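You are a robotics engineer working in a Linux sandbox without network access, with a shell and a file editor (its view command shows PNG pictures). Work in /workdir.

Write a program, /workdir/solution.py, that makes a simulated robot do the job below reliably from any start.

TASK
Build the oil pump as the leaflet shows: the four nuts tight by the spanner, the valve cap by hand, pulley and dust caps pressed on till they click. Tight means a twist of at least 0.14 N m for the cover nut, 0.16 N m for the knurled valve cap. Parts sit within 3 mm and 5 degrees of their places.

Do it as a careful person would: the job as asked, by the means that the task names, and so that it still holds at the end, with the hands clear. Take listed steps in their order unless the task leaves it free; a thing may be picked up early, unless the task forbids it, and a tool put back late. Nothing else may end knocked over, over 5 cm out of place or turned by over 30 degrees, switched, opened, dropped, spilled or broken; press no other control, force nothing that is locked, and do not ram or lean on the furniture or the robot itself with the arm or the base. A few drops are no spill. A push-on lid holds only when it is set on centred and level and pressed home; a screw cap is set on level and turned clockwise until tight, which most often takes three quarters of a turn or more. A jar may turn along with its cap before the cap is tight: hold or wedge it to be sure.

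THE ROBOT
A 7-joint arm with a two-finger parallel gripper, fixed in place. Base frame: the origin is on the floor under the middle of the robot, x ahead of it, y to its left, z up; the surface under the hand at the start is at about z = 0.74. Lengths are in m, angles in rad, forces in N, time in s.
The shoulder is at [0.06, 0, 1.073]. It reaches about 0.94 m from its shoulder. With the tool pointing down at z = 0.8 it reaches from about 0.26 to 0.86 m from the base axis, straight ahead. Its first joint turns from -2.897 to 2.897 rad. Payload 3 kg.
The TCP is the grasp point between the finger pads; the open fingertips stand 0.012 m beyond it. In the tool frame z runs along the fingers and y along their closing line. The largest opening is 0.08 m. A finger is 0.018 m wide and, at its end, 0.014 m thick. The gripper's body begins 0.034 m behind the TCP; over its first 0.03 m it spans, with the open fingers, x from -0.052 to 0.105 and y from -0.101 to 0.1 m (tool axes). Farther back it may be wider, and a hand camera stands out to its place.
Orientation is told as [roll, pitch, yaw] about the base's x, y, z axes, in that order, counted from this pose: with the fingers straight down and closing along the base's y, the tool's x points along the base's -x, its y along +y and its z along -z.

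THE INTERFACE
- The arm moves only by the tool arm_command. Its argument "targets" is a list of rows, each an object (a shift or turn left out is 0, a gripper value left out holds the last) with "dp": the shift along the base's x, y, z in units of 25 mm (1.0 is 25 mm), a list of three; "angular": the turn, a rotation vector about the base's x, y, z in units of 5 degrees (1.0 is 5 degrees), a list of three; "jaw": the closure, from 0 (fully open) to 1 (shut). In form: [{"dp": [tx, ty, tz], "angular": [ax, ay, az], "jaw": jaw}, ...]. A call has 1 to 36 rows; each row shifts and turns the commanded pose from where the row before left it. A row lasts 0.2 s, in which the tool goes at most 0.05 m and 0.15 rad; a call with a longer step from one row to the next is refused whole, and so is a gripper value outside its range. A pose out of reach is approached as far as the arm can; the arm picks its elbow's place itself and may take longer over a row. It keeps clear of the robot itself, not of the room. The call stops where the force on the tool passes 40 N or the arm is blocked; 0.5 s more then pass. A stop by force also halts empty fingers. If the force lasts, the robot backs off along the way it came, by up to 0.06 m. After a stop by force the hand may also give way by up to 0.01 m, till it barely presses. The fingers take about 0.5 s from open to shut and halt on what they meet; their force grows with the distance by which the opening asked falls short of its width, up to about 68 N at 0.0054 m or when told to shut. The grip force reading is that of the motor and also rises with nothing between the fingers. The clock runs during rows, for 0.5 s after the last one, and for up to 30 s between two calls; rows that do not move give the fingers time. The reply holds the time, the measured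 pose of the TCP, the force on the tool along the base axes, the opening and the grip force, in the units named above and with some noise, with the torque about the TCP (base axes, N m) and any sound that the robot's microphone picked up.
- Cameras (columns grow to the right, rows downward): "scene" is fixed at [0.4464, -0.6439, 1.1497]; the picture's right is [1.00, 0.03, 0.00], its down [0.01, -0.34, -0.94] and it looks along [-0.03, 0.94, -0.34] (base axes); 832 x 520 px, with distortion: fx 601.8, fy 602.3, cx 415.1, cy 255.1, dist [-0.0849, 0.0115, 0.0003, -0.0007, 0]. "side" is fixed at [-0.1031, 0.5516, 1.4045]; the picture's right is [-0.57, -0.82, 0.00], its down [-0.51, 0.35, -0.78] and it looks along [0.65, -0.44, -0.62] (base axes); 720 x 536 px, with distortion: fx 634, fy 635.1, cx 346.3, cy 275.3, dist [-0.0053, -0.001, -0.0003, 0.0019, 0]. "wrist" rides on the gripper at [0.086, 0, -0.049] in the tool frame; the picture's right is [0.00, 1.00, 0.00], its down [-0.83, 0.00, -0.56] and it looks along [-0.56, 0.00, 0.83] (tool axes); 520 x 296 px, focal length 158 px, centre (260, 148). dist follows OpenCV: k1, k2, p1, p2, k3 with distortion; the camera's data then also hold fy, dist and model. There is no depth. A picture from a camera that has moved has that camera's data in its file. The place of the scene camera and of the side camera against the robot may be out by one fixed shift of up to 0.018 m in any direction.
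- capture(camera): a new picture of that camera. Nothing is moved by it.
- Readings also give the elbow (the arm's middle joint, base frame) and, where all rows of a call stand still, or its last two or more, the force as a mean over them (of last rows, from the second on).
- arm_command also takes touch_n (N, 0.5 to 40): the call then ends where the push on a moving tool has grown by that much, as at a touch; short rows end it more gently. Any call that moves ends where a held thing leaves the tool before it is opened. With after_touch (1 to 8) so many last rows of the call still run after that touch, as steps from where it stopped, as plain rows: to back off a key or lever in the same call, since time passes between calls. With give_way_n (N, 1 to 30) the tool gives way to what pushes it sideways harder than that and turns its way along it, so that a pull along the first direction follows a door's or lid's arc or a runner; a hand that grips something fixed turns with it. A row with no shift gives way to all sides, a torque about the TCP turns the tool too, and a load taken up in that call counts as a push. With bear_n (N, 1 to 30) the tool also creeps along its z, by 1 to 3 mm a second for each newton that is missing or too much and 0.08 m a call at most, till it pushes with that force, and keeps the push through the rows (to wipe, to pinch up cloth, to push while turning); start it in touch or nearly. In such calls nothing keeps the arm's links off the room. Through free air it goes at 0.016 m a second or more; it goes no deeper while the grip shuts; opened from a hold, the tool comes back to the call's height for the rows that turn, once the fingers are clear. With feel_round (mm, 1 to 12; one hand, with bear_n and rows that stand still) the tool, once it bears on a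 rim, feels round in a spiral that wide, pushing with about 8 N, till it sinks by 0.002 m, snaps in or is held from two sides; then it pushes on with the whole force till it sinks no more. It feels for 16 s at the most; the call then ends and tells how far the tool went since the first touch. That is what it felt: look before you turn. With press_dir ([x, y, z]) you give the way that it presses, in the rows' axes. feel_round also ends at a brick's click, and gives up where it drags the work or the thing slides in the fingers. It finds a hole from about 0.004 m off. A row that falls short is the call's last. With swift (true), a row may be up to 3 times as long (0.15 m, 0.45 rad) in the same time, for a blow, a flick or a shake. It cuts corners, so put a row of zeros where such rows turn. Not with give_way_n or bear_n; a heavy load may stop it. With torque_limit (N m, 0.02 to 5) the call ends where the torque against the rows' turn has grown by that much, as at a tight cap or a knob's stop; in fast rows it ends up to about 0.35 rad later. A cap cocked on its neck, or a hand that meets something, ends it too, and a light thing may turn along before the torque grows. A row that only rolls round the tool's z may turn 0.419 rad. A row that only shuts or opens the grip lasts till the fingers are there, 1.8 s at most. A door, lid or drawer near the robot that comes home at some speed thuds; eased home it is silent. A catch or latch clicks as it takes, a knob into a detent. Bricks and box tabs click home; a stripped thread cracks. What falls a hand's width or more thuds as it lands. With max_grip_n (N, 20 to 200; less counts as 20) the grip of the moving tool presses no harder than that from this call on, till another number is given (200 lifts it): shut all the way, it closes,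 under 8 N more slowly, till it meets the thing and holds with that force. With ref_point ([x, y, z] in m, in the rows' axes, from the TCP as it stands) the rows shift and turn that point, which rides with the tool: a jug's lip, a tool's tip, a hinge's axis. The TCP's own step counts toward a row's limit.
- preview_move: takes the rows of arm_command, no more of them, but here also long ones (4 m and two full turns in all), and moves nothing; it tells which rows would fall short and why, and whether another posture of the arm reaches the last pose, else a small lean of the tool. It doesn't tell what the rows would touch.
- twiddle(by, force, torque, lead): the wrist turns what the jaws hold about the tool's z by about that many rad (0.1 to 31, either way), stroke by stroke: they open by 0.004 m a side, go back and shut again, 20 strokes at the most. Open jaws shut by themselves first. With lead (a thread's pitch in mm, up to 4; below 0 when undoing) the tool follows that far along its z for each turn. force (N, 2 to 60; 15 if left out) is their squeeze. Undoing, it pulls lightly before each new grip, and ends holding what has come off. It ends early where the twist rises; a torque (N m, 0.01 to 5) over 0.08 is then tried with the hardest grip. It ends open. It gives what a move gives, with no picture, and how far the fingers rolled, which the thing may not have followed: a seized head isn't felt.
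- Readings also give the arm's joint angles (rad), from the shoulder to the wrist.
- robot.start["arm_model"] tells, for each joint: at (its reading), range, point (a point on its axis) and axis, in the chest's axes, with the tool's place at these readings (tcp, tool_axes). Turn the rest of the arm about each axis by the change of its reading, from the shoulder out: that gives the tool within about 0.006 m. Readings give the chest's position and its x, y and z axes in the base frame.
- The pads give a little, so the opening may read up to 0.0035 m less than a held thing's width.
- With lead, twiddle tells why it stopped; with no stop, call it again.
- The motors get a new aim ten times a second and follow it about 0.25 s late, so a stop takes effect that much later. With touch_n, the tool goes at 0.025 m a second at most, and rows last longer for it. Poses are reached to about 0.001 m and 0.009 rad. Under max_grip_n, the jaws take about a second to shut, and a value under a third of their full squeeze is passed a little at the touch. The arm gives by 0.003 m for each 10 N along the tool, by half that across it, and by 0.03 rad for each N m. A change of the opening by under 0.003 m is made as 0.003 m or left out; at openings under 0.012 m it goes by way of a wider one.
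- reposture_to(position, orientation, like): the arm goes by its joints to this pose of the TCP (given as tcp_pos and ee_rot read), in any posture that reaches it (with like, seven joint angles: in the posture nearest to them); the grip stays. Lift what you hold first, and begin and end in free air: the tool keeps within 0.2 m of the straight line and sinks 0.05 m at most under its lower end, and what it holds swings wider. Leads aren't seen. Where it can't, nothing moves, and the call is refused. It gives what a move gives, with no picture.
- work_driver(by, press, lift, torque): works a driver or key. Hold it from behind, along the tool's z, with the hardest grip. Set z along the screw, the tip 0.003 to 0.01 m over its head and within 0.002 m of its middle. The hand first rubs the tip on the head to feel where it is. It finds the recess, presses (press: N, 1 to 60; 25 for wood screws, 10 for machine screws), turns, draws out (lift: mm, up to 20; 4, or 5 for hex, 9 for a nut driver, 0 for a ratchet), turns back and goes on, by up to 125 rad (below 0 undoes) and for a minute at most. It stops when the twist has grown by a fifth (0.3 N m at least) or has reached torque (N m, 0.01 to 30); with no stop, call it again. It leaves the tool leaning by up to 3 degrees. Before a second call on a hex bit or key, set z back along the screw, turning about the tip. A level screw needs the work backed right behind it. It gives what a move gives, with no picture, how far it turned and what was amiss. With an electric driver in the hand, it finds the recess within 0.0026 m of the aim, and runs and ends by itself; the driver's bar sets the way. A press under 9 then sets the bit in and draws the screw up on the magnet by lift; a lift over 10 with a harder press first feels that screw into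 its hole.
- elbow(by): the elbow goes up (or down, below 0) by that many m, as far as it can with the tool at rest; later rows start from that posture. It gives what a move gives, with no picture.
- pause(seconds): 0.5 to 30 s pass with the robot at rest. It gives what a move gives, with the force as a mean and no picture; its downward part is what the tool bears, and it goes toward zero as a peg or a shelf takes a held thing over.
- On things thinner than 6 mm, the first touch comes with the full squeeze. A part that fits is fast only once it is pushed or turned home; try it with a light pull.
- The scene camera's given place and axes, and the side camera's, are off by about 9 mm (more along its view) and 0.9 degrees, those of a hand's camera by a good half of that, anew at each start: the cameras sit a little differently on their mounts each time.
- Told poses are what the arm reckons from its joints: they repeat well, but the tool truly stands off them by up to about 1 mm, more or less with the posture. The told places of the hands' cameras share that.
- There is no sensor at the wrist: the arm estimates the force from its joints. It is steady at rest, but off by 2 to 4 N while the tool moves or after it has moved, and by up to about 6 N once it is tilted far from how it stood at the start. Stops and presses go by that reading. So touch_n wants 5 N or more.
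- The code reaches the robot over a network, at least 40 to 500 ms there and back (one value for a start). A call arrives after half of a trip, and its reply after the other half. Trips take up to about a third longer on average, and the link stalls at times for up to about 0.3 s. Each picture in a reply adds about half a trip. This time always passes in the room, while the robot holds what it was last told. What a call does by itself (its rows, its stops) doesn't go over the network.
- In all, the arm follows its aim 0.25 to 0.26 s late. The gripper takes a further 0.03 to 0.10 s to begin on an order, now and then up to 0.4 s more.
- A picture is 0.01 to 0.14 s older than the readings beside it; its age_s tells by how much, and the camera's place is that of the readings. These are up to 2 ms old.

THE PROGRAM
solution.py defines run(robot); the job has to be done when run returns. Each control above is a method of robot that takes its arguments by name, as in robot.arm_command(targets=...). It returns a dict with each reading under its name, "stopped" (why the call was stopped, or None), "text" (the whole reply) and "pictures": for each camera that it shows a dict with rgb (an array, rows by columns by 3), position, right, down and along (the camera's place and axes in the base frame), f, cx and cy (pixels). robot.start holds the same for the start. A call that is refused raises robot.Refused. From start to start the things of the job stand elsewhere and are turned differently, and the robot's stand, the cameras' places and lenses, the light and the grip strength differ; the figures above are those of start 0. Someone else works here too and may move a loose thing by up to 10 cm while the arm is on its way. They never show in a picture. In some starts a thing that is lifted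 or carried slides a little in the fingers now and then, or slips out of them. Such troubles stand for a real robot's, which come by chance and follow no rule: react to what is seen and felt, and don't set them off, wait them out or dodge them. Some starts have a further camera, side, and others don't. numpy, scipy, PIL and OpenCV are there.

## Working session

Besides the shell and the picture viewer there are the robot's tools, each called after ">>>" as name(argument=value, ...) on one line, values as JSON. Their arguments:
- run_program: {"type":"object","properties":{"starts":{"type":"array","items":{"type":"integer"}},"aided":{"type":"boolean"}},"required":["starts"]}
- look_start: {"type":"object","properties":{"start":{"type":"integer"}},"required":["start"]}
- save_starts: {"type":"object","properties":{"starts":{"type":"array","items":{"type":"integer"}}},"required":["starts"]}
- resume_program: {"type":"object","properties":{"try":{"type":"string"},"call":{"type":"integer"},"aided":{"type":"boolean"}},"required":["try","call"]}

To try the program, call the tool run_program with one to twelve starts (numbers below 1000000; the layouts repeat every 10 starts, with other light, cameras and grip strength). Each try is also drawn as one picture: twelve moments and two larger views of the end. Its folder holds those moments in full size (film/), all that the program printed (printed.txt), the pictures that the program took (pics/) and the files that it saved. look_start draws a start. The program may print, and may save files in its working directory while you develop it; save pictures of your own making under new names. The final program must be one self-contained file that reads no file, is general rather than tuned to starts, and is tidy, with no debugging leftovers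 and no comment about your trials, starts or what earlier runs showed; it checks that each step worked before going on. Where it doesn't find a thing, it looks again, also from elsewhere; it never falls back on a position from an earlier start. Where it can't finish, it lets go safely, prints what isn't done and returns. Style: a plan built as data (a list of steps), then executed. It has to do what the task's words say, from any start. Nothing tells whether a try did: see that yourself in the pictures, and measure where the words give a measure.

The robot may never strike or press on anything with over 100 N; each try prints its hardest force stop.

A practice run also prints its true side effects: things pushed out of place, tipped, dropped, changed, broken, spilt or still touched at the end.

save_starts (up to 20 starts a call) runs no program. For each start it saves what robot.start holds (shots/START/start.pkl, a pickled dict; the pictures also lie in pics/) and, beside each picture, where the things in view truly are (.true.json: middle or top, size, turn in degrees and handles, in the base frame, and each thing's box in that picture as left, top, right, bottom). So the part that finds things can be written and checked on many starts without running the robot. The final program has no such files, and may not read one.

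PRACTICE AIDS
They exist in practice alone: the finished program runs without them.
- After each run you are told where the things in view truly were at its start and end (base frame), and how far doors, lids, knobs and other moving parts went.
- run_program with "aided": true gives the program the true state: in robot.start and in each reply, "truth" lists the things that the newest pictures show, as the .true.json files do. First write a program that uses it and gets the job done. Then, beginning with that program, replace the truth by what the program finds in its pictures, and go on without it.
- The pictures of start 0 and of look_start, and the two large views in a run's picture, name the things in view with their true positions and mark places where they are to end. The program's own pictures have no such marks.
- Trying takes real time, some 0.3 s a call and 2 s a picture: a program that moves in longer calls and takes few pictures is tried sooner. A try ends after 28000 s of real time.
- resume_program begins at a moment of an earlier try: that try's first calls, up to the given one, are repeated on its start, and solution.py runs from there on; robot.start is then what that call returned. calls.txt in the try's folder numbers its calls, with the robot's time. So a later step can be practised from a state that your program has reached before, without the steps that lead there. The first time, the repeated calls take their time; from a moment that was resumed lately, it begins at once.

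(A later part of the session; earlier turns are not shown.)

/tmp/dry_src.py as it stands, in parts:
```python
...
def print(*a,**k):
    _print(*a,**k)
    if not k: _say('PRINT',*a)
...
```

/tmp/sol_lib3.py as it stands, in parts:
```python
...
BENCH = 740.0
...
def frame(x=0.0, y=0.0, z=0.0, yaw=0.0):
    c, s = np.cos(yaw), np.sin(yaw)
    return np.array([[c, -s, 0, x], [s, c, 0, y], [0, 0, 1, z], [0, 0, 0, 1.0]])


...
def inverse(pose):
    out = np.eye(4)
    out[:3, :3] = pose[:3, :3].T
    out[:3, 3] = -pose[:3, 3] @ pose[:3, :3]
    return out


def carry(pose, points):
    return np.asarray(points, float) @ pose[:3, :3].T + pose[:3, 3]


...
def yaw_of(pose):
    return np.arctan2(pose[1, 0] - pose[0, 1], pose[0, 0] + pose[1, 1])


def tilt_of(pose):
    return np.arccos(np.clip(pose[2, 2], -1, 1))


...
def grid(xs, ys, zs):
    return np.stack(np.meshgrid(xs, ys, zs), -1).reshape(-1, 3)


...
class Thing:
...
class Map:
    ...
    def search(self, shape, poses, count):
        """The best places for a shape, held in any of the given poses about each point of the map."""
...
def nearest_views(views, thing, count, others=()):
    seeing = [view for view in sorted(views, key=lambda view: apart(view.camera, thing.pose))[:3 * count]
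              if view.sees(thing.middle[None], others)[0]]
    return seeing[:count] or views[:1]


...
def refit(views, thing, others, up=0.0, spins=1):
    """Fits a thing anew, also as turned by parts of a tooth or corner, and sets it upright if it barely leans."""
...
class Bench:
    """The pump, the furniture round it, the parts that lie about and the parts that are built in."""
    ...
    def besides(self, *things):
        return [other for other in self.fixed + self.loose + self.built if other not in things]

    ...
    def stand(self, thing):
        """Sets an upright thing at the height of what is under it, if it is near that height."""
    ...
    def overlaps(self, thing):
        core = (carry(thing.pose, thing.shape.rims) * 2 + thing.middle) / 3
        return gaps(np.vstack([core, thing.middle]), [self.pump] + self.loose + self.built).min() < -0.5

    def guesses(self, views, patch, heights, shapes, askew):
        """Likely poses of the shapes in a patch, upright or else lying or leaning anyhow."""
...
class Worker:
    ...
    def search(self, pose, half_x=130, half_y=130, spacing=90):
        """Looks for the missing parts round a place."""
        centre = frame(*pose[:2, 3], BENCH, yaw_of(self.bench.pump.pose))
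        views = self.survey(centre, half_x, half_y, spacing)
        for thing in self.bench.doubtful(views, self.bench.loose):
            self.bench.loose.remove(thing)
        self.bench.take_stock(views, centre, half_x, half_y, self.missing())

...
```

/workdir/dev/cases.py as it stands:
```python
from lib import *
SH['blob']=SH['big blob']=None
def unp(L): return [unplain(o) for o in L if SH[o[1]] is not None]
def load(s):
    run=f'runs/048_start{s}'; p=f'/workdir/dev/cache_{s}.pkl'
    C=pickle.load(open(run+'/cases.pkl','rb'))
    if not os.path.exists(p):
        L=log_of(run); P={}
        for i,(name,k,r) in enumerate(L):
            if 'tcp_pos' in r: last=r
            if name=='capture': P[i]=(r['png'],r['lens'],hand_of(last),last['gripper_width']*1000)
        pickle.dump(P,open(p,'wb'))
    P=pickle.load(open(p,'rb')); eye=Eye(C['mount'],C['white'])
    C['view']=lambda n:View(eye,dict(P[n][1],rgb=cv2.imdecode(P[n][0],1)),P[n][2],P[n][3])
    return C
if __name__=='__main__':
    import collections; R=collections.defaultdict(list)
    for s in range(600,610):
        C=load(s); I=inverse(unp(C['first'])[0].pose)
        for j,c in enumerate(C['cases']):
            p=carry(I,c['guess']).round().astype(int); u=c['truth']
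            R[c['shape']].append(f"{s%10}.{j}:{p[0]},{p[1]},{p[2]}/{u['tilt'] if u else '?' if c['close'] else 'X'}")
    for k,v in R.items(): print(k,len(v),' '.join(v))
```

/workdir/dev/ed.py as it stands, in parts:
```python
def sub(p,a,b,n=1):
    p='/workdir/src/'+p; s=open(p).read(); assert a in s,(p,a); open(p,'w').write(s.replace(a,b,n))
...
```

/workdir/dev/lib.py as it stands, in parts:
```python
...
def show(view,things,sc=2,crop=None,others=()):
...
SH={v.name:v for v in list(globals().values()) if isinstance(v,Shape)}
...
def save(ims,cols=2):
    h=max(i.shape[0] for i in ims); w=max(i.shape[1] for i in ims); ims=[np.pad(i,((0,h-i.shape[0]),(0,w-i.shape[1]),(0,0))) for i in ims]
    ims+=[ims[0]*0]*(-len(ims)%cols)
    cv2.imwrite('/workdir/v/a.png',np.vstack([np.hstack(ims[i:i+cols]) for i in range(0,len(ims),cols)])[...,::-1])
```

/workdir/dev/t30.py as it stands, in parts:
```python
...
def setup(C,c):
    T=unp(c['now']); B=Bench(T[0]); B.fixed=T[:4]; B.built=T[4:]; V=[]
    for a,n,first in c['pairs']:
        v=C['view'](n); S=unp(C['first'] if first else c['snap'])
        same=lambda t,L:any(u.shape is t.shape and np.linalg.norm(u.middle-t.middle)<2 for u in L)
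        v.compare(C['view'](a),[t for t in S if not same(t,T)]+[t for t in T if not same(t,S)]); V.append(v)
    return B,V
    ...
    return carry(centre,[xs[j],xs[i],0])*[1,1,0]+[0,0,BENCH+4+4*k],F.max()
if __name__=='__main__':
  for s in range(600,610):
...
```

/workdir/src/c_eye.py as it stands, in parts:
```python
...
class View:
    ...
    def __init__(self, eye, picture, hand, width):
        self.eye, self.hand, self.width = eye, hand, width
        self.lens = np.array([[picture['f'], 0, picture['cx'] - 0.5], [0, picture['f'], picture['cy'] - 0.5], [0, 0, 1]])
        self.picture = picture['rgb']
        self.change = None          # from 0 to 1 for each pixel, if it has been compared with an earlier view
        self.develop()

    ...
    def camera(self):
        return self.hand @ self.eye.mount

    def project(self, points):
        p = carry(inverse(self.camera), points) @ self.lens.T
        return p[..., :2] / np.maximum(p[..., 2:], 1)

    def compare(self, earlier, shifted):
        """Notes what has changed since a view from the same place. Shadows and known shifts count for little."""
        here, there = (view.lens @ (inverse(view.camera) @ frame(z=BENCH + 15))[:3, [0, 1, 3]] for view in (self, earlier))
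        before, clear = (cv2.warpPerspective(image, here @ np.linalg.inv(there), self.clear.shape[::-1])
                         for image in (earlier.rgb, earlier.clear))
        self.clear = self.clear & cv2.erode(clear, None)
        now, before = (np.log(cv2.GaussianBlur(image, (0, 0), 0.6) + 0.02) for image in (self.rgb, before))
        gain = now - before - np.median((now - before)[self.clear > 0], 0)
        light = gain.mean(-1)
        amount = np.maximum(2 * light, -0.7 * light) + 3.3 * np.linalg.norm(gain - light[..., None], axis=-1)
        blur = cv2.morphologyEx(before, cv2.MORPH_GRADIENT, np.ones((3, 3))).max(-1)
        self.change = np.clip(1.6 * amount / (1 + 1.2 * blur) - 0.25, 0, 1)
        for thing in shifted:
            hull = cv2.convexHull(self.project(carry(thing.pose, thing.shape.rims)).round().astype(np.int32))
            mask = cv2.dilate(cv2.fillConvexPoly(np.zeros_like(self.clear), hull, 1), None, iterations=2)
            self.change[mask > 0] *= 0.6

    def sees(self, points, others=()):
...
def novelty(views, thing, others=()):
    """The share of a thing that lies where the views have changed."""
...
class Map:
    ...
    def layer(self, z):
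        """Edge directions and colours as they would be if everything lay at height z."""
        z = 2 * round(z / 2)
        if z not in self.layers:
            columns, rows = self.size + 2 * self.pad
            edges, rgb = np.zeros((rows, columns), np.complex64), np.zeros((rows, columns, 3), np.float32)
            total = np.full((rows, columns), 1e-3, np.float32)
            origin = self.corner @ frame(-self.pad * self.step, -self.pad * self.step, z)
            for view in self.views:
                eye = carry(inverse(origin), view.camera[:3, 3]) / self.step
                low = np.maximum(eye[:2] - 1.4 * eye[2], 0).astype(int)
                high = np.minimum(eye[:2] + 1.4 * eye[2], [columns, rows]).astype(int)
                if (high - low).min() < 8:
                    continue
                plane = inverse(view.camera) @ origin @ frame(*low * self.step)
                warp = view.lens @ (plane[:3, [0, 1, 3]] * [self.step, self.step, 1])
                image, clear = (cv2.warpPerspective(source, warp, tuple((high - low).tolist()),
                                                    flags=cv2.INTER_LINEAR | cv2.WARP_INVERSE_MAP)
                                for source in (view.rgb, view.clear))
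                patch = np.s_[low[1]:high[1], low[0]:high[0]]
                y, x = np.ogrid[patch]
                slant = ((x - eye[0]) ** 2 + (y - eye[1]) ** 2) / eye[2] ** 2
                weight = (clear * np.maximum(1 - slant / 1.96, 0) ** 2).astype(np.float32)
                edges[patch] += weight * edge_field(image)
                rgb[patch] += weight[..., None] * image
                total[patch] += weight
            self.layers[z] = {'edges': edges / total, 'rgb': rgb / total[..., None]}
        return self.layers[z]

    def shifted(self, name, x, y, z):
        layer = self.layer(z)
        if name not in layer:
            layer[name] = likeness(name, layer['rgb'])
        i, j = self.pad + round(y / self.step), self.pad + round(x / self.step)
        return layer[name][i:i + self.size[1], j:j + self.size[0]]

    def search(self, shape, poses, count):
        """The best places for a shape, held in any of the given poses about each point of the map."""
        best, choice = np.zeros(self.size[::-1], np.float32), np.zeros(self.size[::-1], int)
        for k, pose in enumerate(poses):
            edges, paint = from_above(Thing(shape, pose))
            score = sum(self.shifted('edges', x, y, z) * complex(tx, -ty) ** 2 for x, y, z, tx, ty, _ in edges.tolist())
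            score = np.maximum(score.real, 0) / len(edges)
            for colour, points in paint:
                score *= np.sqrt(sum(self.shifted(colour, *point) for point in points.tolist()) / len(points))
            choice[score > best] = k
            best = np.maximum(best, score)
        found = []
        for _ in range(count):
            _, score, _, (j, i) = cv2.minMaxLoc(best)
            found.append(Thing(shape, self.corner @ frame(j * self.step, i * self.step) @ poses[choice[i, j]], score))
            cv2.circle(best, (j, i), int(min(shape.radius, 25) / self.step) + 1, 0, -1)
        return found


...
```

View /workdir/v/a.png

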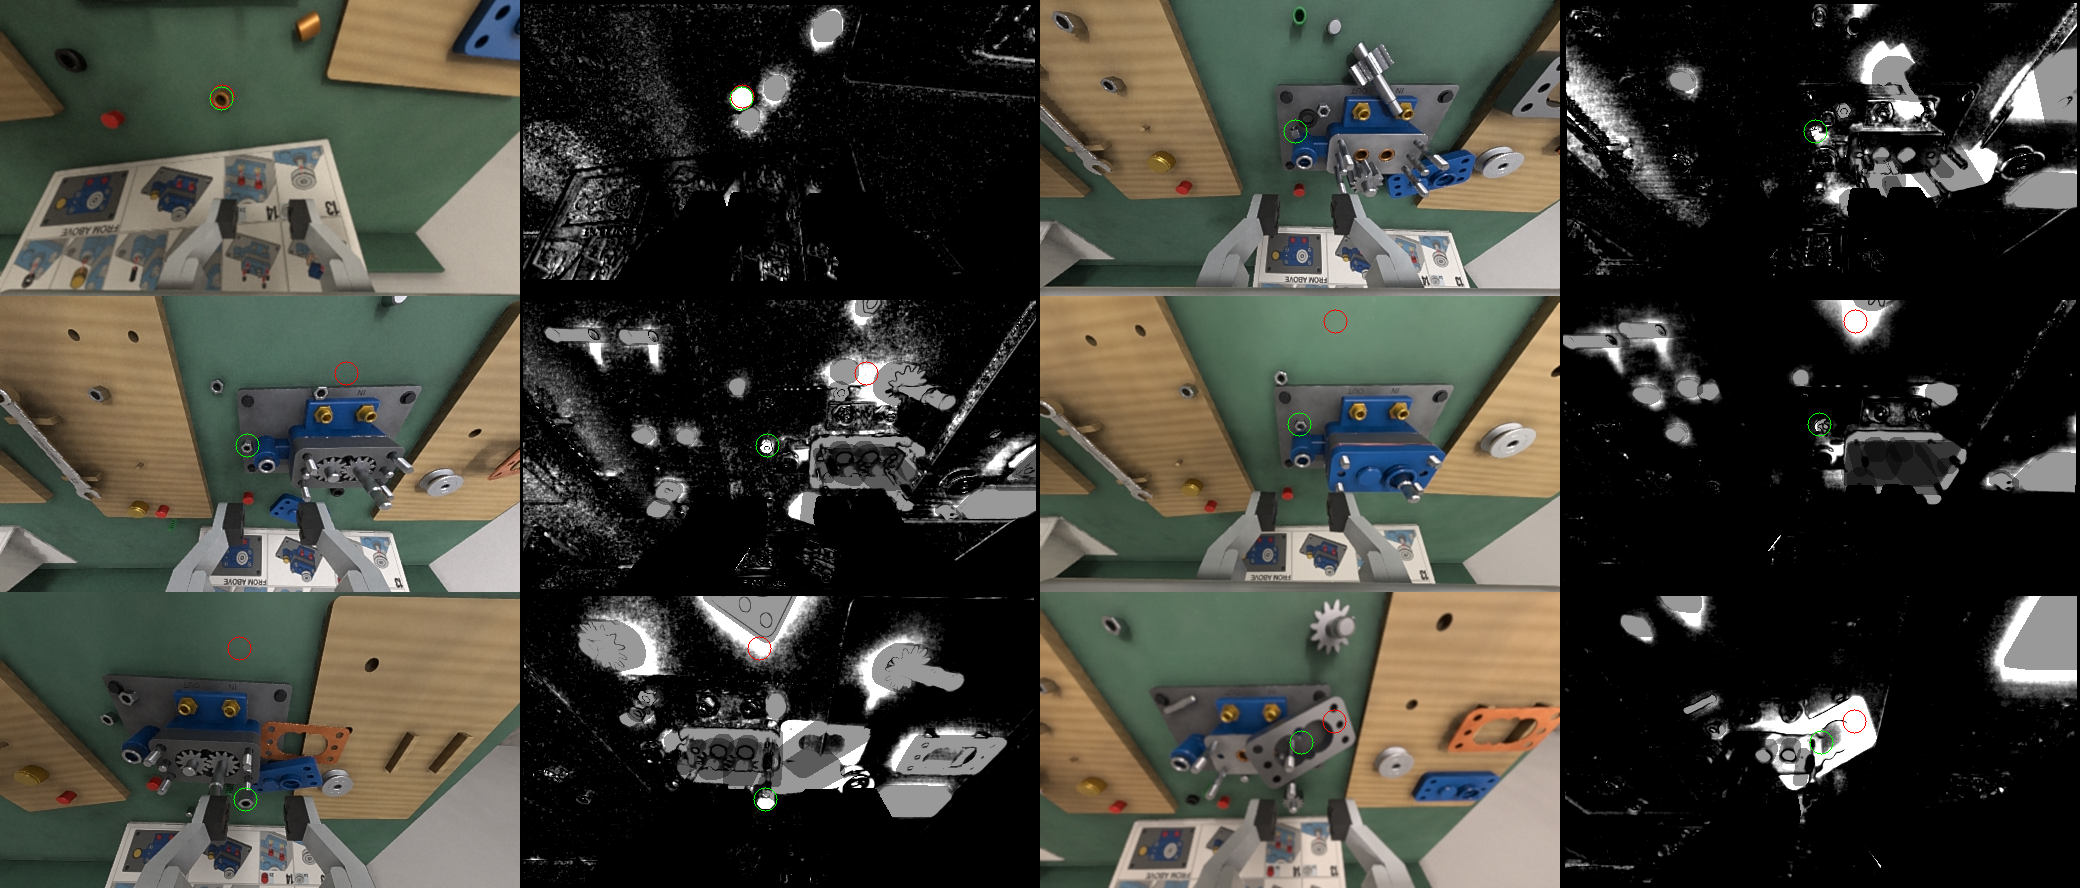

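```bash
cd /workdir; python3 dev/cases.py
```

```text
bush 4 0.0:-92,73,9/90 0.1:-5,137,9/0 6.0:-2,29,49/180 6.1:30,15,49/90
dowel 6 0.2:43,-172,4/90 0.3:299,-124,25/0 6.2:80,-58,31/0 6.3:72,-32,14/90 9.0:-32,-4,61/0 9.1:83,-54,14/90
chamber 3 0.4:-34,-29,50/2 1.0:-183,-73,24/0 9.2:-53,-22,45/23
long gear 5 0.5:-33,-37,68/84 1.1:10,-79,24/74 2.0:14,59,39/0 6.4:19,-40,42/95 9.3:-76,-115,39/0
short gear 6 0.6:16,-1,84/1 1.2:17,13,63/0 2.1:19,-99,17/90 6.5:73,-195,23/0 7.0:16,1,50/0 9.4:-103,133,17/90
gasket 7 0.7:20,0,83/3 1.3:-290,-17,27/0 2.2:-37,-34,51/39 3.0:-259,18,27/13 6.6:-279,-48,27/0 7.1:-109,3,15/4 9.5:-133,-18,34/21
nut 32 0.8:145,2,5/0 1.5:60,-46,15/0 1.6:92,-19,16/90 1.7:51,-7,47/90 2.3:42,19,87/0 2.4:-42,-20,87/0 2.5:-12,8,45/0 2.6:124,-56,5/0 3.2:26,-70,15/0 3.3:134,-76,5/0 3.4:106,-2,15/0 3.5:218,-65,19/0 4.0:48,-145,5/0 4.1:142,-17,5/0 4.2:127,-4,5/0 4.3:253,-74,19/0 5.0:105,-79,5/0 5.1:204,-69,19/0 5.2:-111,51,6/90 5.3:85,-26,15/0 7.3:132,-19,5/0 7.4:89,-51,15/0 7.5:-41,20,87/0 7.6:71,-24,15/0 8.0:40,-143,6/90 8.1:37,-88,5/0 8.2:145,4,5/0 8.3:77,-26,15/0 9.7:63,-20,15/0 9.8:62,-41,15/0 9.9:30,9,45/0 9.10:247,-76,19/0
spanner 10 0.9:60,-99,4/? 1.8:350,-34,28/? 2.7:141,-44,41/? 3.6:-38,-145,29/? 4.4:-39,-123,4/? 5.4:60,-122,4/? 6.8:94,-37,100/X 7.7:364,27,28/? 8.4:68,-96,4/? 9.11:312,-1,18/?
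piston 8 0.10:224,-380,-594/90 1.9:86,27,18/180 2.8:68,42,16/90 4.5:-48,70,8/0 5.5:158,-4,6/90 6.9:103,70,8/0 7.8:67,70,8/180 9.12:-15,134,6/90
spring 9 0.11:82,0,31/0 2.9:134,-177,11/0 3.7:176,122,5/90 4.6:72,29,21/0 5.6:53,-37,21/0 6.10:-2,60,11/0 7.9:12,80,11/0 8.5:-11,131,11/0 9.13:81,123,5/90
cover 5 1.4:-97,53,26/2 3.1:17,160,10/0 6.7:-176,43,37/29 7.2:-87,59,25/14 9.6:-176,63,37/28
valve cap 9 1.10:152,11,8/? 2.10:149,9,8/? 3.8:299,120,22/? 4.7:245,60,22/? 5.7:137,22,8/? 6.11:264,80,22/? 7.10:266,70,22/? 8.6:157,-3,20/? 9.14:163,18,13/?
pulley 7 1.11:-91,12,29/? 2.12:-128,12,22/? 3.10:-98,39,16/? 4.9:-15,0,117/X 5.9:-150,-6,22/? 7.12:-169,65,22/? 8.7:-125,21,8/?
dust cap 14 1.12:38,-17,100/X 1.13:159,-52,7/? 3.11:22,-50,50/X 3.12:25,-50,45/? 4.10:21,64,7/? 4.11:22,65,6/? 5.10:53,10,81/? 5.11:111,88,7/? 6.13:65,113,7/? 7.13:80,45,17/? 7.14:250,119,21/? 8.8:23,-50,100/X 8.9:-126,-111,7/? 9.16:117,121,7/?
seal 7 2.11:56,-46,15/0 3.9:-40,102,5/0 4.8:177,177,11/90 5.8:-2,51,15/0 6.12:138,112,5/0 7.11:53,-108,5/0 9.15:71,70,5/0
```

```bash
cd /workdir; cat dev/ed.py; python3 - <<'E'
import sys; sys.path.insert(0,'dev')
from ed import *
sub('c_eye.py','''            mask = cv2.dilate(cv2.fillConvexPoly(np.zeros_like(self.clear), hull, 1), None, iterations=2)
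            self.change[mask > 0] *= 0.6
''','''            near = cv2.dilate(cv2.fillConvexPoly(np.zeros_like(self.clear), hull, 1), None, iterations=9) > 0
            self.change[near] = np.minimum(self.change[near], 0.45)
''')
E
cat > dev/t32.py <<'E'
from t30 import *
def changed_spots(views, things, centre, half, radius, count, step=2.5):
    xs, zs = np.arange(-half, half + 1, step), BENCH + np.arange(4, 120, 4)
    points, layers = carry(centre, grid(xs, xs, [0])).reshape(len(xs), len(xs), 3), []
    for z in zs:
        points[..., 2], change, total = z, 0, 0.3
        for view in views:
            pixels, ray = view.project(points).astype(np.float32), points - view.camera[:3, 3]
            weight = np.maximum(4 - (ray ** 2).sum(-1) / ray[..., 2] ** 2, 0) / 3 * cv2.remap(view.clear, pixels, None, cv2.INTER_NEAREST)
            change, total = change + weight * cv2.remap(view.change, pixels, None, cv2.INTER_LINEAR), total + weight
        layers.append(cv2.GaussianBlur(change / total, (0, 0), radius / step / 1.7))
    layers = np.array(layers); spots = []
    for _ in range(count):
        k, i, j = np.unravel_index(layers.argmax(), layers.shape)
        spots.append((np.r_[points[i, j, :2], zs[k]], layers.max()))
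        layers[:, np.linalg.norm(points - points[i, j], axis=-1) < 2.5 * radius] = 0
    return spots
if __name__=='__main__':
  for s in range(600,610):
    C=load(s); out=[]
    for j,c in enumerate(C['cases']):
        if not c['close'] or c['guess'][2]<700: continue
        B,V=setup(C,c); sh=SH[c['shape']]; t0=time.time()
        r=np.clip(min(sh.radius,max(sh.height/2,6)),5,12) if not sh.flat else 25
        S=changed_spots(V,B.besides(),frame(*(c['guess'][:2]+c['place'][:2,3])/2),170,r,5)
        d=[np.hypot(*(p-c['guess'])[:2]) for p,_ in S]; k=next((k for k,x in enumerate(d) if x<max(8,sh.radius*.6,sh.height*.4)),None)
        out.append(f"{j}:{sh.name[:4]}{'' if c['truth'] else '?'} "+(f"#{k} {d[k]:.0f},{S[k][0][2]-c['guess'][2]:.0f} {S[k][1]:.2f}" if k is not None else f'MISS {S[0][1]:.2f}'))
    print(s,' | '.join(out),round(time.time()-t0,1))
E
time python3 dev/t32.py
```

```text
def sub(p,a,b,n=1):
    p='/workdir/src/'+p; s=open(p).read(); assert a in s,(p,a); open(p,'w').write(s.replace(a,b,n))
def cut(p,a,b,new):
    p='/workdir/src/'+p; s=open(p).read(); i=s.index(a); j=s.index(b,i) if b else len(s); open(p,'w').write(s[:i]+new+s[j:])
600 0:bush #0 3,-5 0.94 | 1:bush #0 5,-5 0.62 | 2:dowe #0 6,0 0.84 | 3:dowe MISS 0.82 | 4:cham #0 30,-22 0.70 | 5:long #2 10,0 0.54 | 6:shor MISS 0.86 | 7:gask #0 35,1 0.74 | 8:nut #0 1,3 0.84 | 9:span? #0 51,-0 0.54 | 11:spri MISS 0.81 0.2
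601 0:cham #0 26,-20 0.87 | 1:long #0 17,-20 0.90 | 2:shor #0 6,5 0.63 | 3:gask MISS 0.49 | 4:cove #0 21,-22 0.93 | 5:nut #0 3,-3 0.74 | 6:nut #0 1,4 0.77 | 7:nut MISS 0.72 | 8:span? #4 10,12 0.37 | 9:pist #0 2,6 0.63 | 10:valv? #0 5,-0 0.94 | 11:pull? MISS 0.72 | 13:dust? #0 4,-3 0.90 0.3
602 0:long MISS 0.31 | 1:shor #0 11,-5 0.89 | 2:gask #0 35,-23 0.72 | 3:nut #2 2,5 0.61 | 4:nut #3 4,-3 0.59 | 5:nut MISS 0.58 | 6:nut #0 3,-1 0.89 | 7:span? #0 33,-29 0.56 | 8:pist MISS 0.73 | 9:spri MISS 0.92 | 10:valv? #0 3,-4 0.91 | 11:seal #0 3,-3 0.88 | 12:pull? MISS 0.81 0.2
603 0:gask MISS 0.63 | 1:cove #0 13,-6 0.94 | 2:nut #0 2,5 0.71 | 3:nut #0 3,-1 0.91 | 4:nut #0 2,1 0.67 | 5:nut #0 2,-3 0.89 | 6:span? #0 45,-25 0.56 | 7:spri #0 3,3 0.88 | 8:valv? #0 2,-2 0.86 | 9:seal MISS 0.40 | 10:pull? #0 9,0 0.95 | 12:dust? MISS 0.48 0.3
604 0:nut #0 3,-1 0.83 | 1:nut #0 1,-1 0.92 | 2:nut #4 4,3 0.72 | 3:nut MISS 0.77 | 4:span? #0 42,-0 0.53 | 5:pist MISS 0.37 | 6:spri MISS 0.76 | 7:valv? #0 4,-10 0.89 | 8:seal #0 3,-7 0.91 | 10:dust? #0 6,1 0.71 | 11:dust? MISS 0.95 0.3
605 0:nut #0 0,-1 0.90 | 1:nut #2 4,-3 0.75 | 2:nut #0 1,-2 0.85 | 3:nut MISS 0.75 | 4:span? #0 47,-0 0.52 | 5:pist #0 3,-2 0.93 | 6:spri MISS 0.86 | 7:valv? #0 4,8 0.93 | 8:seal #0 4,-11 0.55 | 9:pull? #3 7,42 0.58 | 10:dust? MISS 0.86 | 11:dust? #0 3,-3 0.89 0.2
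606 0:bush #0 2,-5 0.84 | 1:bush #0 2,-1 0.82 | 2:dowe #0 1,17 0.65 | 3:dowe #0 1,-2 0.69 | 4:long #0 18,-10 0.91 | 5:shor MISS 0.68 | 6:gask MISS 0.48 | 7:cove #0 10,-29 0.92 | 9:pist MISS 0.54 | 10:spri #0 4,-7 0.85 | 11:valv? MISS 0.49 | 12:seal #0 0,3 0.59 | 13:dust? #0 6,-3 0.79 0.3
607 0:shor #3 2,6 0.50 | 1:gask #1 32,-3 0.56 | 2:cove #0 30,-17 0.86 | 3:nut #0 3,-1 0.86 | 4:nut #1 2,1 0.65 | 5:nut #2 1,5 0.55 | 6:nut #3 1,1 0.61 | 7:span? MISS 0.26 | 8:pist #0 1,0 0.90 | 9:spri #0 2,-7 0.85 | 10:valv? MISS 0.67 | 11:seal #0 1,-1 0.92 | 12:pull? MISS 0.48 | 13:dust? #0 4,3 0.69 | 14:dust? MISS 0.60 0.3
608 0:nut #0 0,-2 0.88 | 1:nut #0 2,3 0.84 | 2:nut #0 1,-1 0.92 | 3:nut #0 2,1 0.69 | 4:span? #1 14,4 0.45 | 5:spri #1 9,-7 0.50 | 6:valv? MISS 0.86 | 7:pull? #0 8,8 0.94 | 9:dust? #1 3,-3 0.83 0.2
609 0:dowe #1 3,19 0.54 | 1:dowe #0 12,-2 0.73 | 2:cham MISS 0.78 | 3:long MISS 0.46 | 4:shor #0 3,-5 0.94 | 5:gask #0 31,-22 0.75 | 6:cove #0 13,-33 0.90 | 7:nut MISS 0.69 | 8:nut #1 2,-3 0.62 | 9:nut MISS 0.61 | 10:nut MISS 0.60 | 11:span? #0 47,-2 0.61 | 12:pist #0 5,6 0.70 | 13:spri #0 2,3 0.91 | 14:valv? #0 4,-9 0.94 | 15:seal #0 2,-1 0.96 | 16:dust? #0 5,1 0.79 0.2
real	1m15.398s
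user	1m15.090s
sys	0m0.347s
```

```bash
cd /workdir; cat > dev/t33.py <<'E'
from t32 import *
ims=[]
for a in sys.argv[1:]:
    s,j=map(int,a.split('.')); s+=600
    C=load(s); c=C['cases'][j]; B,V=setup(C,c); sh=SH[c['shape']]
    r=np.clip(min(sh.radius,max(sh.height/2,6)),5,12) if not sh.flat else 25
    S=changed_spots(V,B.besides(),frame(*(c['guess'][:2]+c['place'][:2,3])/2),170,r,1)
    row=[]
    for p in (c['guess'],S[0][0]):
        v=min(V,key=lambda v:np.linalg.norm(v.project(p)-[260,110])); q=tuple(float(u) for u in v.project(p))
        for im in (v.picture,np.dstack([(v.change*v.clear*255).astype(np.uint8)]*3)): row.append(cv2.resize(cv2.getRectSubPix(im,(72,72),q),None,fx=2,fy=2,interpolation=cv2.INTER_CUBIC))
    im=np.hstack(row); cv2.putText(im,a+sh.name,(2,12),0,.45,(255,255,0)); ims.append(im)
save(ims,3)
E
python3 dev/t33.py 0.3 0.6 0.11 1.7 2.5 2.8 2.9 3.9 4.3 4.5 4.6 5.3 5.6 6.5 6.9 9.3 9.7 9.9 9.10 2.0 7.6
```

```text
(no output)
```

View /workdir/v/a.png

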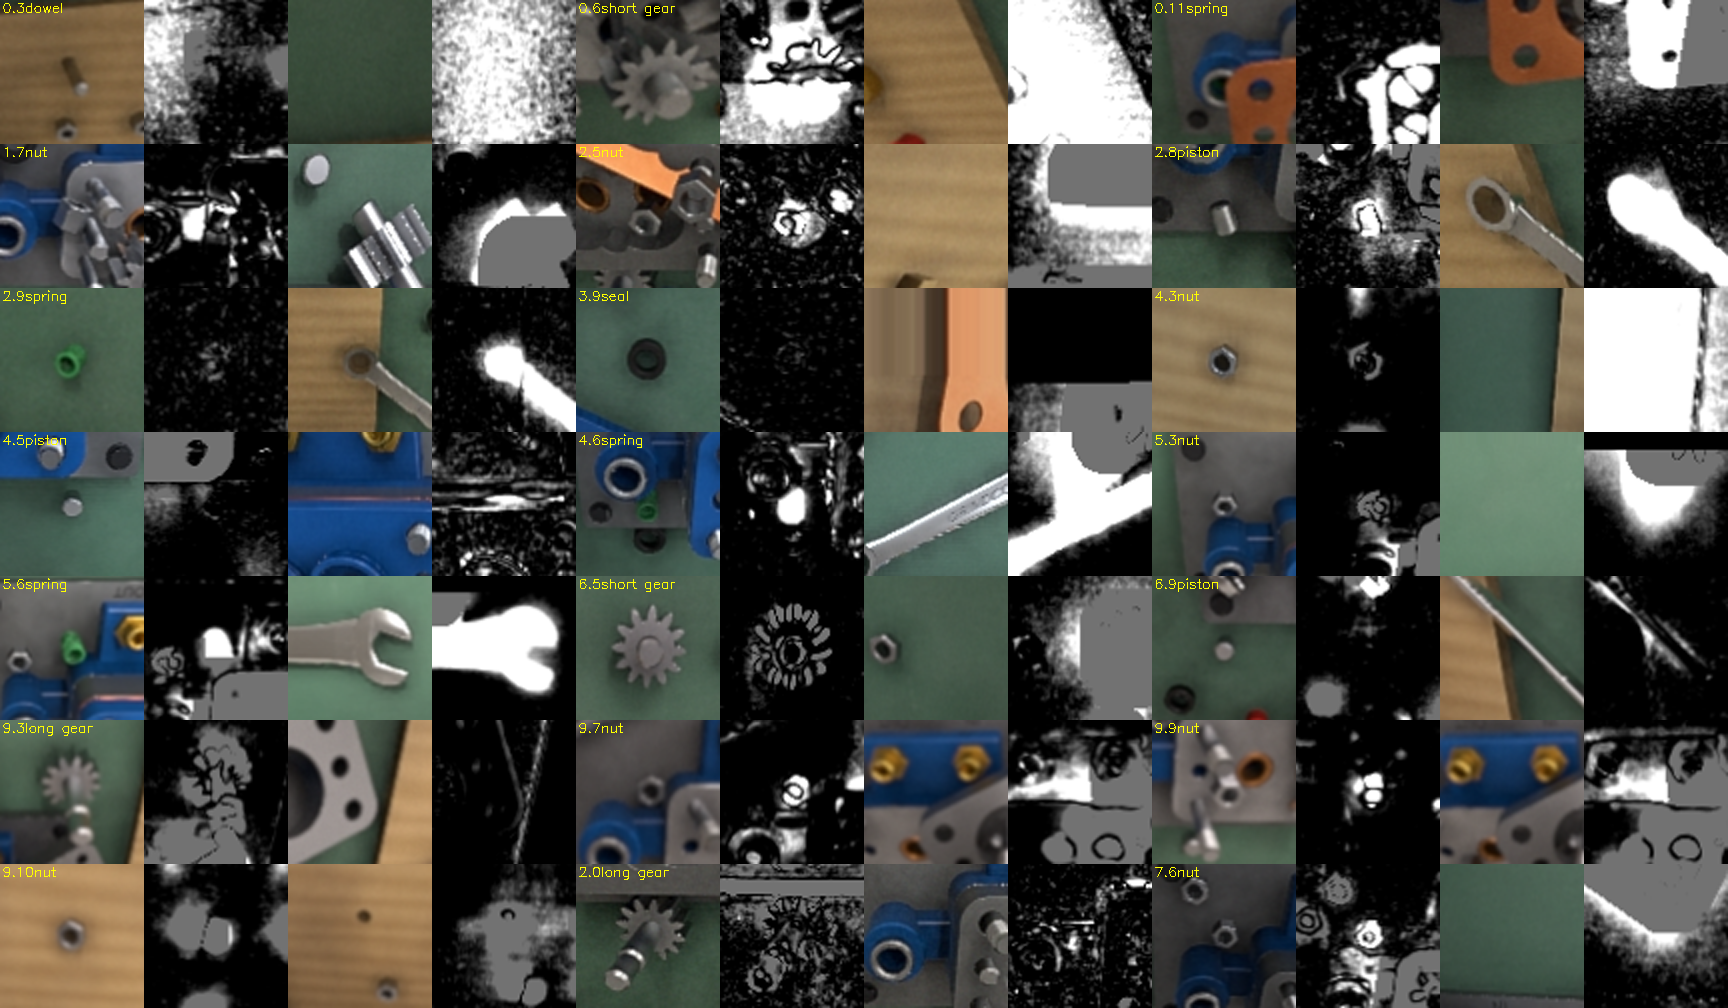

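```bash
cd /workdir; python3 - <<'E'
import sys; sys.path.insert(0,'dev')
from ed import *
sub('c_eye.py','''            near = cv2.dilate(cv2.fillConvexPoly(np.zeros_like(self.clear), hull, 1), None, iterations=9) > 0
            self.change[near] = np.minimum(self.change[near], 0.45)
''','''            self.change[cv2.dilate(cv2.fillConvexPoly(np.zeros_like(self.clear), hull, 1), None, iterations=2) > 0] = 0.6
''')
sub('c_eye.py','''        self.change = None          # from 0 to 1 for each pixel, if it has been compared with an earlier view
''','''        self.change = np.ones(self.picture.shape[:2], np.float32)   # 0 where an earlier view showed the same
''')
sub('c_eye.py','''            edges, rgb = np.zeros((rows, columns), np.complex64), np.zeros((rows, columns, 3), np.float32)
            total = np.full((rows, columns), 1e-3, np.float32)
''','''            edges, rgb = np.zeros((rows, columns), np.complex64), np.zeros((rows, columns, 3), np.float32)
            changes, total = np.zeros((rows, columns), np.float32), np.full((rows, columns), 1e-3, np.float32)
''')
sub('c_eye.py','''                image, clear = (cv2.warpPerspective(source, warp, tuple((high - low).tolist()),
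                                                    flags=cv2.INTER_LINEAR | cv2.WARP_INVERSE_MAP)
                                for source in (view.rgb, view.clear))
''','''                image, clear, change = (cv2.warpPerspective(source, warp, tuple((high - low).tolist()),
                                                            flags=cv2.INTER_LINEAR | cv2.WARP_INVERSE_MAP)
                                        for source in (view.rgb, view.clear, view.change))
''')
sub('c_eye.py','''                total[patch] += weight
            self.layers[z] = {'edges': edges / total, 'rgb': rgb / total[..., None]}
''','''                changes[patch] += weight * change
                total[patch] += weight
            self.layers[z] = {'edges': edges / total, 'rgb': rgb / total[..., None], 'change': changes / total}
''')
sub('c_eye.py','''            choice[score > best] = k
''','''            core = carry(pose, shape.core[:12])
            score *= (sum(self.shifted('change', *point) for point in core.tolist()) / len(core)) ** 2
            choice[score > best] = k
''')
E
cat > dev/t34.py <<'E'
from cases import *
import multiprocessing as mp
def setup(C,c):
    T=unp(c['now']); B=Bench(T[0]); B.fixed=T[:4]; B.built=T[4:]; V=[]
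    p=carry(inverse(T[0].pose),c['guess']); fresh=abs(p[0]-5)<170 and -125<p[1]<95
    for a,n,first in c['pairs'][:4 if fresh else 8]:
        v=C['view'](n); S=unp(C['first'] if first else c['snap'])
        same=lambda t,L:any(u.shape is t.shape and np.linalg.norm(u.middle-t.middle)<2 for u in L)
        v.compare(C['view'](a),[t for t in S if not same(t,T)]+[t for t in T if not same(t,S)]); V.append(v)
    return B,V,fresh
LEVELS=(0,10,14,22,32,40,53,61,74,83,105)
def one(a):
    s,j=a; C=load(s); c=C['cases'][j]; B,V,fresh=setup(C,c); sh=SH[c['shape']]; t0=time.time()
    centre=frame(*(c['guess'][:2]+c['place'][:2,3])/2,BENCH,yaw_of(B.pump.pose))
    G=sorted(B.guesses(V,(centre,110,110),LEVELS,[sh],True),key=lambda t:-t.score); F=[]
    for t in G:
        if len(F)<30:
            B.stand(t)
            if not B.overlaps(t):
                t.first=t.score; W=nearest_views(V,t,5,[B.pump]); refit(W,t,B.besides()); t.nov=novelty(W,t,B.besides())
                if not B.overlaps(t): F.append(t)
    return (s,j,fresh,time.time()-t0,[(t.pose,t.first,t.score,t.nov) for t in F])
if __name__=='__main__':
    jobs=[(s,j) for s in range(600,610) for j,c in enumerate(load(s)['cases']) if c['guess'][2]>700]
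    if len(sys.argv)>1: jobs=jobs[::int(sys.argv[1])]
    R=mp.Pool(2).map(one,jobs,1); pickle.dump(R,open('/tmp/t34.pkl','wb'))
E
cat > dev/t35.py <<'E'
from cases import *
R=pickle.load(open('/tmp/t34.pkl','rb')); out=[]
for s,j,fresh,tm,F in R:
    c=load(s)['cases'][j]; sh=SH[c['shape']]; F=sorted(F,key=lambda f:-f[2]*f[3]**2)
    if not F: out.append(f'{s%10}.{j} {sh.name[:5]} NONE'); continue
    t=Thing(sh,F[0][0]); e=t.middle-c['guess']; u=c['truth']
    alt=next((f for f in F if np.linalg.norm(Thing(sh,f[0]).middle-t.middle)>max(10,sh.radius/2)),None)
    out.append(f"{s%10}.{j}{'f' if fresh else ' '} {sh.name[:5]} {np.hypot(*e[:2]):.0f},{e[2]:.0f} t{np.degrees(tilt_of(t.pose)):.0f}/{u['tilt'] if u else '?'} {F[0][2]:.2f}x{F[0][3]:.2f}"+(f" ({alt[2]:.2f}x{alt[3]:.2f})" if alt else '')+f" {tm:.0f}s")
for i in range(0,len(out),3): print(' | '.join(o.ljust(58) for o in out[i:i+3]))
E
time python3 dev/t34.py 4; python3 dev/t35.py
```

```text
0.0f bush 1,2 t24/90 0.58x0.97 (0.39x0.80) 5s              | 0.4f chamb 0,-0 t2/2 0.98x0.74 (0.17x0.42) 9s              | 0.8f nut 1,0 t0/0 0.74x0.60 (0.60x0.61) 4s                
1.1f long  11,18 t27/74 0.20x0.69 (0.17x0.68) 10s          | 1.5f nut 1,0 t0/0 1.19x0.79 (0.59x0.63) 4s                 | 1.9f pisto 1,0 t0/180 0.79x0.76 (0.35x0.67) 5s            
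1.13f dust  0,-0 t0/? 1.03x0.93 (0.88x0.86) 6s             | 2.3f nut 1,-1 t0/0 0.97x0.69 (0.33x0.29) 4s                | 2.7f spann 2,-3 t31/? 0.87x0.84 21s                       
2.11f seal 1,0 t0/0 0.88x0.89 (0.51x0.69) 6s               | 3.2f nut 1,0 t0/0 1.16x0.78 (0.68x0.66) 4s                 | 3.6  spann 9,-5 t13/? 0.63x0.80 20s                       
3.10f pulle 0,0 t23/? 0.95x0.94 (0.38x0.87) 13s            | 4.1f nut 0,1 t0/0 1.17x0.92 (0.76x0.72) 4s                 | 4.5f pisto 1,1 t16/0 0.94x0.55 (0.21x0.51) 4s             
4.9f pulle 6,-12 t50/? 0.32x0.86 (0.22x0.68) 13s           | 5.1  nut 2,1 t0/0 1.10x0.94 (0.35x0.82) 4s                 | 5.5f pisto 1,1 t77/90 0.66x0.90 (0.53x0.75) 4s            
5.9f pulle 0,0 t0/? 1.02x0.73 (0.64x0.75) 10s              | 6.1f bush 1,-0 t90/90 0.66x0.93 (0.34x0.82) 5s             | 6.5  short 1,0 t0/0 0.92x0.57 (0.23x0.57) 7s              
6.9f pisto 0,0 t0/0 0.89x0.57 (0.35x0.54) 4s               | 6.13  dust  1,1 t29/? 0.83x0.96 (0.51x0.90) 7s             | 7.3f nut 1,1 t0/0 1.09x0.89 (0.72x0.74) 4s                
7.7  spann 0,0 t1/? 1.01x0.57 21s                          | 7.11f seal 77,64 t26/0 0.13x0.27 (0.13x0.24) 5s            | 8.0  nut 1,0 t91/90 0.55x0.95 (0.73x0.50) 5s              
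8.4f spann 20,10 t2/? 0.37x0.77 (0.08x0.60) 21s            | 8.8f dust  31,-81 t0/? 0.05x0.40 (0.05x0.30) 5s            | 9.2f chamb 2,0 t23/23 1.04x0.83 (0.25x0.55) 9s            
9.6  cover 2,1 t27/28 0.78x0.94 (0.30x0.82) 19s            | 9.10  nut 1,0 t0/0 1.01x0.72 (0.42x0.66) 4s                | 9.14f valve 2,1 t115/? 0.79x0.92 (0.52x0.81) 6s           
real	2m23.417s
user	4m35.147s
sys	0m2.793s
```

```bash
cd /workdir; time python3 dev/t34.py; python3 dev/t35.py | tr '|' '\n' | awk '{split($0,a," "); print}' | python3 -c "
import sys,re
for l in sys.stdin:
    m=re.search(r' (-?\d+),(-?\d+) t(\d+)/(\S+) ([\d.]+)x([\d.]+)',l)
    if not m: print(l.strip()); continue
    d,z,t,u,a,n=m.groups(); t=int(t)
    bad=int(d)>3 or abs(int(z))>3 or (u!='?' and min(abs(t-int(u)),abs(180-t-int(u)))>12) or float(a)*float(n)**2<.2 or (u=='?' and t>5)
    if bad: print(l.strip())
"
```

```text
0.0f bush 1,2 t24/90 0.58x0.97 (0.39x0.80) 5s
0.5f long  5,24 t0/84 0.25x0.54 (0.18x0.56) 10s
0.6f short 77,8 t87/1 0.81x0.82 (0.94x0.75) 7s
0.7f gaske 8,-19 t21/3 0.46x0.88 (0.15x0.81) 11s
0.9f spann 24,22 t22/? 0.18x0.17 (0.21x0.10) 22s
0.11f sprin 20,57 t50/0 0.14x0.68 (0.09x0.71) 5s
1.1f long  11,18 t27/74 0.20x0.69 (0.17x0.68) 11s
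1.6f nut 1,3 t19/90 0.58x0.73 (0.33x0.48) 4s
1.7f nut 12,-10 t0/90 0.22x0.84 (0.28x0.71) 4s
1.10f valve 1,4 t19/? 0.73x0.93 (0.53x0.84) 8s
1.11f pulle 9,15 t35/? 0.58x0.86 (0.25x0.81) 13s
1.12f dust  13,-27 t48/? 0.51x0.88 (0.27x0.68) 5s
2.1f short 21,10 t23/90 0.21x0.52 (0.38x0.28) 6s
2.2f gaske 4,11 t3/39 0.24x0.64 (0.14x0.52) 10s
2.5f nut 3,15 t64/0 0.42x0.40 (0.36x0.34) 4s
2.7f spann 2,-3 t31/? 0.87x0.84 20s
2.12f pulle 1,2 t11/? 0.90x0.65 (0.60x0.68) 11s
3.4f nut 2,2 t28/0 1.23x0.66 (0.64x0.68) 4s
3.6  spann 9,-5 t13/? 0.63x0.80 21s
3.7  sprin 1,4 t73/90 0.25x0.91 (0.10x0.72) 6s
3.8  valve 0,-0 t9/? 1.05x0.89 (0.47x0.81) 7s
3.10f pulle 0,0 t23/? 0.95x0.94 (0.38x0.87) 11s
3.11f dust  3,-5 t0/? 0.62x0.85 (0.34x0.55) 5s
3.12f dust  20,21 t9/? 0.42x0.15 (0.13x0.13) 5s
4.2f nut 1,1 t21/0 0.99x0.83 (0.66x0.69) 4s
4.4f spann 107,90 t32/? 0.10x0.15 (0.14x0.11) 21s
4.5f pisto 1,1 t16/0 0.94x0.55 (0.21x0.51) 5s
4.7  valve 1,-1 t12/? 1.06x0.95 (0.71x0.93) 8s
4.9f pulle 6,-12 t50/? 0.32x0.86 (0.22x0.68) 12s
4.11f dust  155,2 t83/? 0.78x0.96 (0.50x0.92) 6s
5.2f nut 1,-0 t0/90 0.46x0.77 (0.29x0.82) 4s
5.3f nut 1,1 t16/0 1.03x0.68 (0.47x0.61) 4s
5.4f spann 77,113 t37/? 0.17x0.11 (0.16x0.10) 23s
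5.5f pisto 1,1 t77/90 0.66x0.90 (0.53x0.75) 5s
5.11f dust  1,1 t69/? 0.73x0.96 (0.56x0.89) 6s
6.3f dowel 1,5 t71/90 0.58x0.69 (0.40x0.51) 8s
6.8f spann 65,-55 t59/? 1.06x0.79 (0.50x0.58) 21s
6.11  valve 0,-0 t8/? 1.08x0.58 (0.49x0.57) 8s
6.13  dust  1,1 t29/? 0.83x0.96 (0.51x0.90) 7s
7.0f short 31,52 t49/0 0.19x0.56 (0.22x0.48) 7s
7.5f nut 4,2 t0/0 0.79x0.80 (0.34x0.65) 3s
7.6f nut 1,1 t19/0 1.00x0.68 (0.59x0.57) 3s
7.10  valve 0,-0 t6/? 1.06x0.58 (0.64x0.51) 7s
7.11f seal 77,64 t26/0 0.13x0.27 (0.13x0.24) 5s
8.4f spann 20,10 t2/? 0.37x0.77 (0.08x0.60) 18s
8.6f valve 3,-5 t22/? 0.73x0.93 (0.69x0.85) 6s
8.8f dust  31,-81 t0/? 0.05x0.40 (0.05x0.30) 5s
8.9f dust  118,38 t0/? 0.64x0.89 (0.23x0.84) 4s
9.3f long  82,84 t88/0 0.57x0.05 (0.23x0.08) 7s
9.13  sprin 1,4 t58/90 0.23x0.93 (0.14x0.76) 6s
9.14f valve 2,1 t115/? 0.79x0.92 (0.52x0.81) 6s
real	8m42.197s
user	17m8.473s
sys	0m3.916s
```

```bash
cd /workdir; cat > dev/t36.py <<'E'
from t34 import *
R={(s,j):F for s,j,_,_,F in pickle.load(open('/tmp/t34.pkl','rb'))}; ims=[]
for a in sys.argv[1:]:
    s,j=map(int,a.split('.')); s+=600
    C=load(s); c=C['cases'][j]; B,V,_=setup(C,c); sh=SH[c['shape']]
    t=Thing(sh,max(R[s,j],key=lambda f:f[2]*f[3]**2)[0]); p=t.middle; row=[]
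    v=min(V,key=lambda v:np.linalg.norm(v.project(p)-[260,110])); n=int(np.clip(max(sh.radius,sh.height/2)*5,50,200)); q=v.project(p)
    im=show(v,[t],3); row=[cv2.getRectSubPix(im,(n*3,n*3),tuple(float(u) for u in q*3+1)),cv2.getRectSubPix(np.dstack([(v.change*v.clear*255).astype(np.uint8)]*3),(n,n),tuple(float(u) for u in q))]
    im=np.hstack([cv2.resize(r,(200,200),interpolation=cv2.INTER_CUBIC) for r in row]); cv2.putText(im,a+sh.name,(2,12),0,.45,(255,255,0)); ims.append(im)
save(ims,4)
E
python3 dev/t36.py 0.5 0.6 0.7 1.1 2.1 2.2 1.7 2.5 1.10 1.11 1.12 2.7 3.6 3.10 3.11 3.12 4.9 4.11 5.11 6.8 6.13 8.6 8.9 9.14
```

```text
(no output)
```

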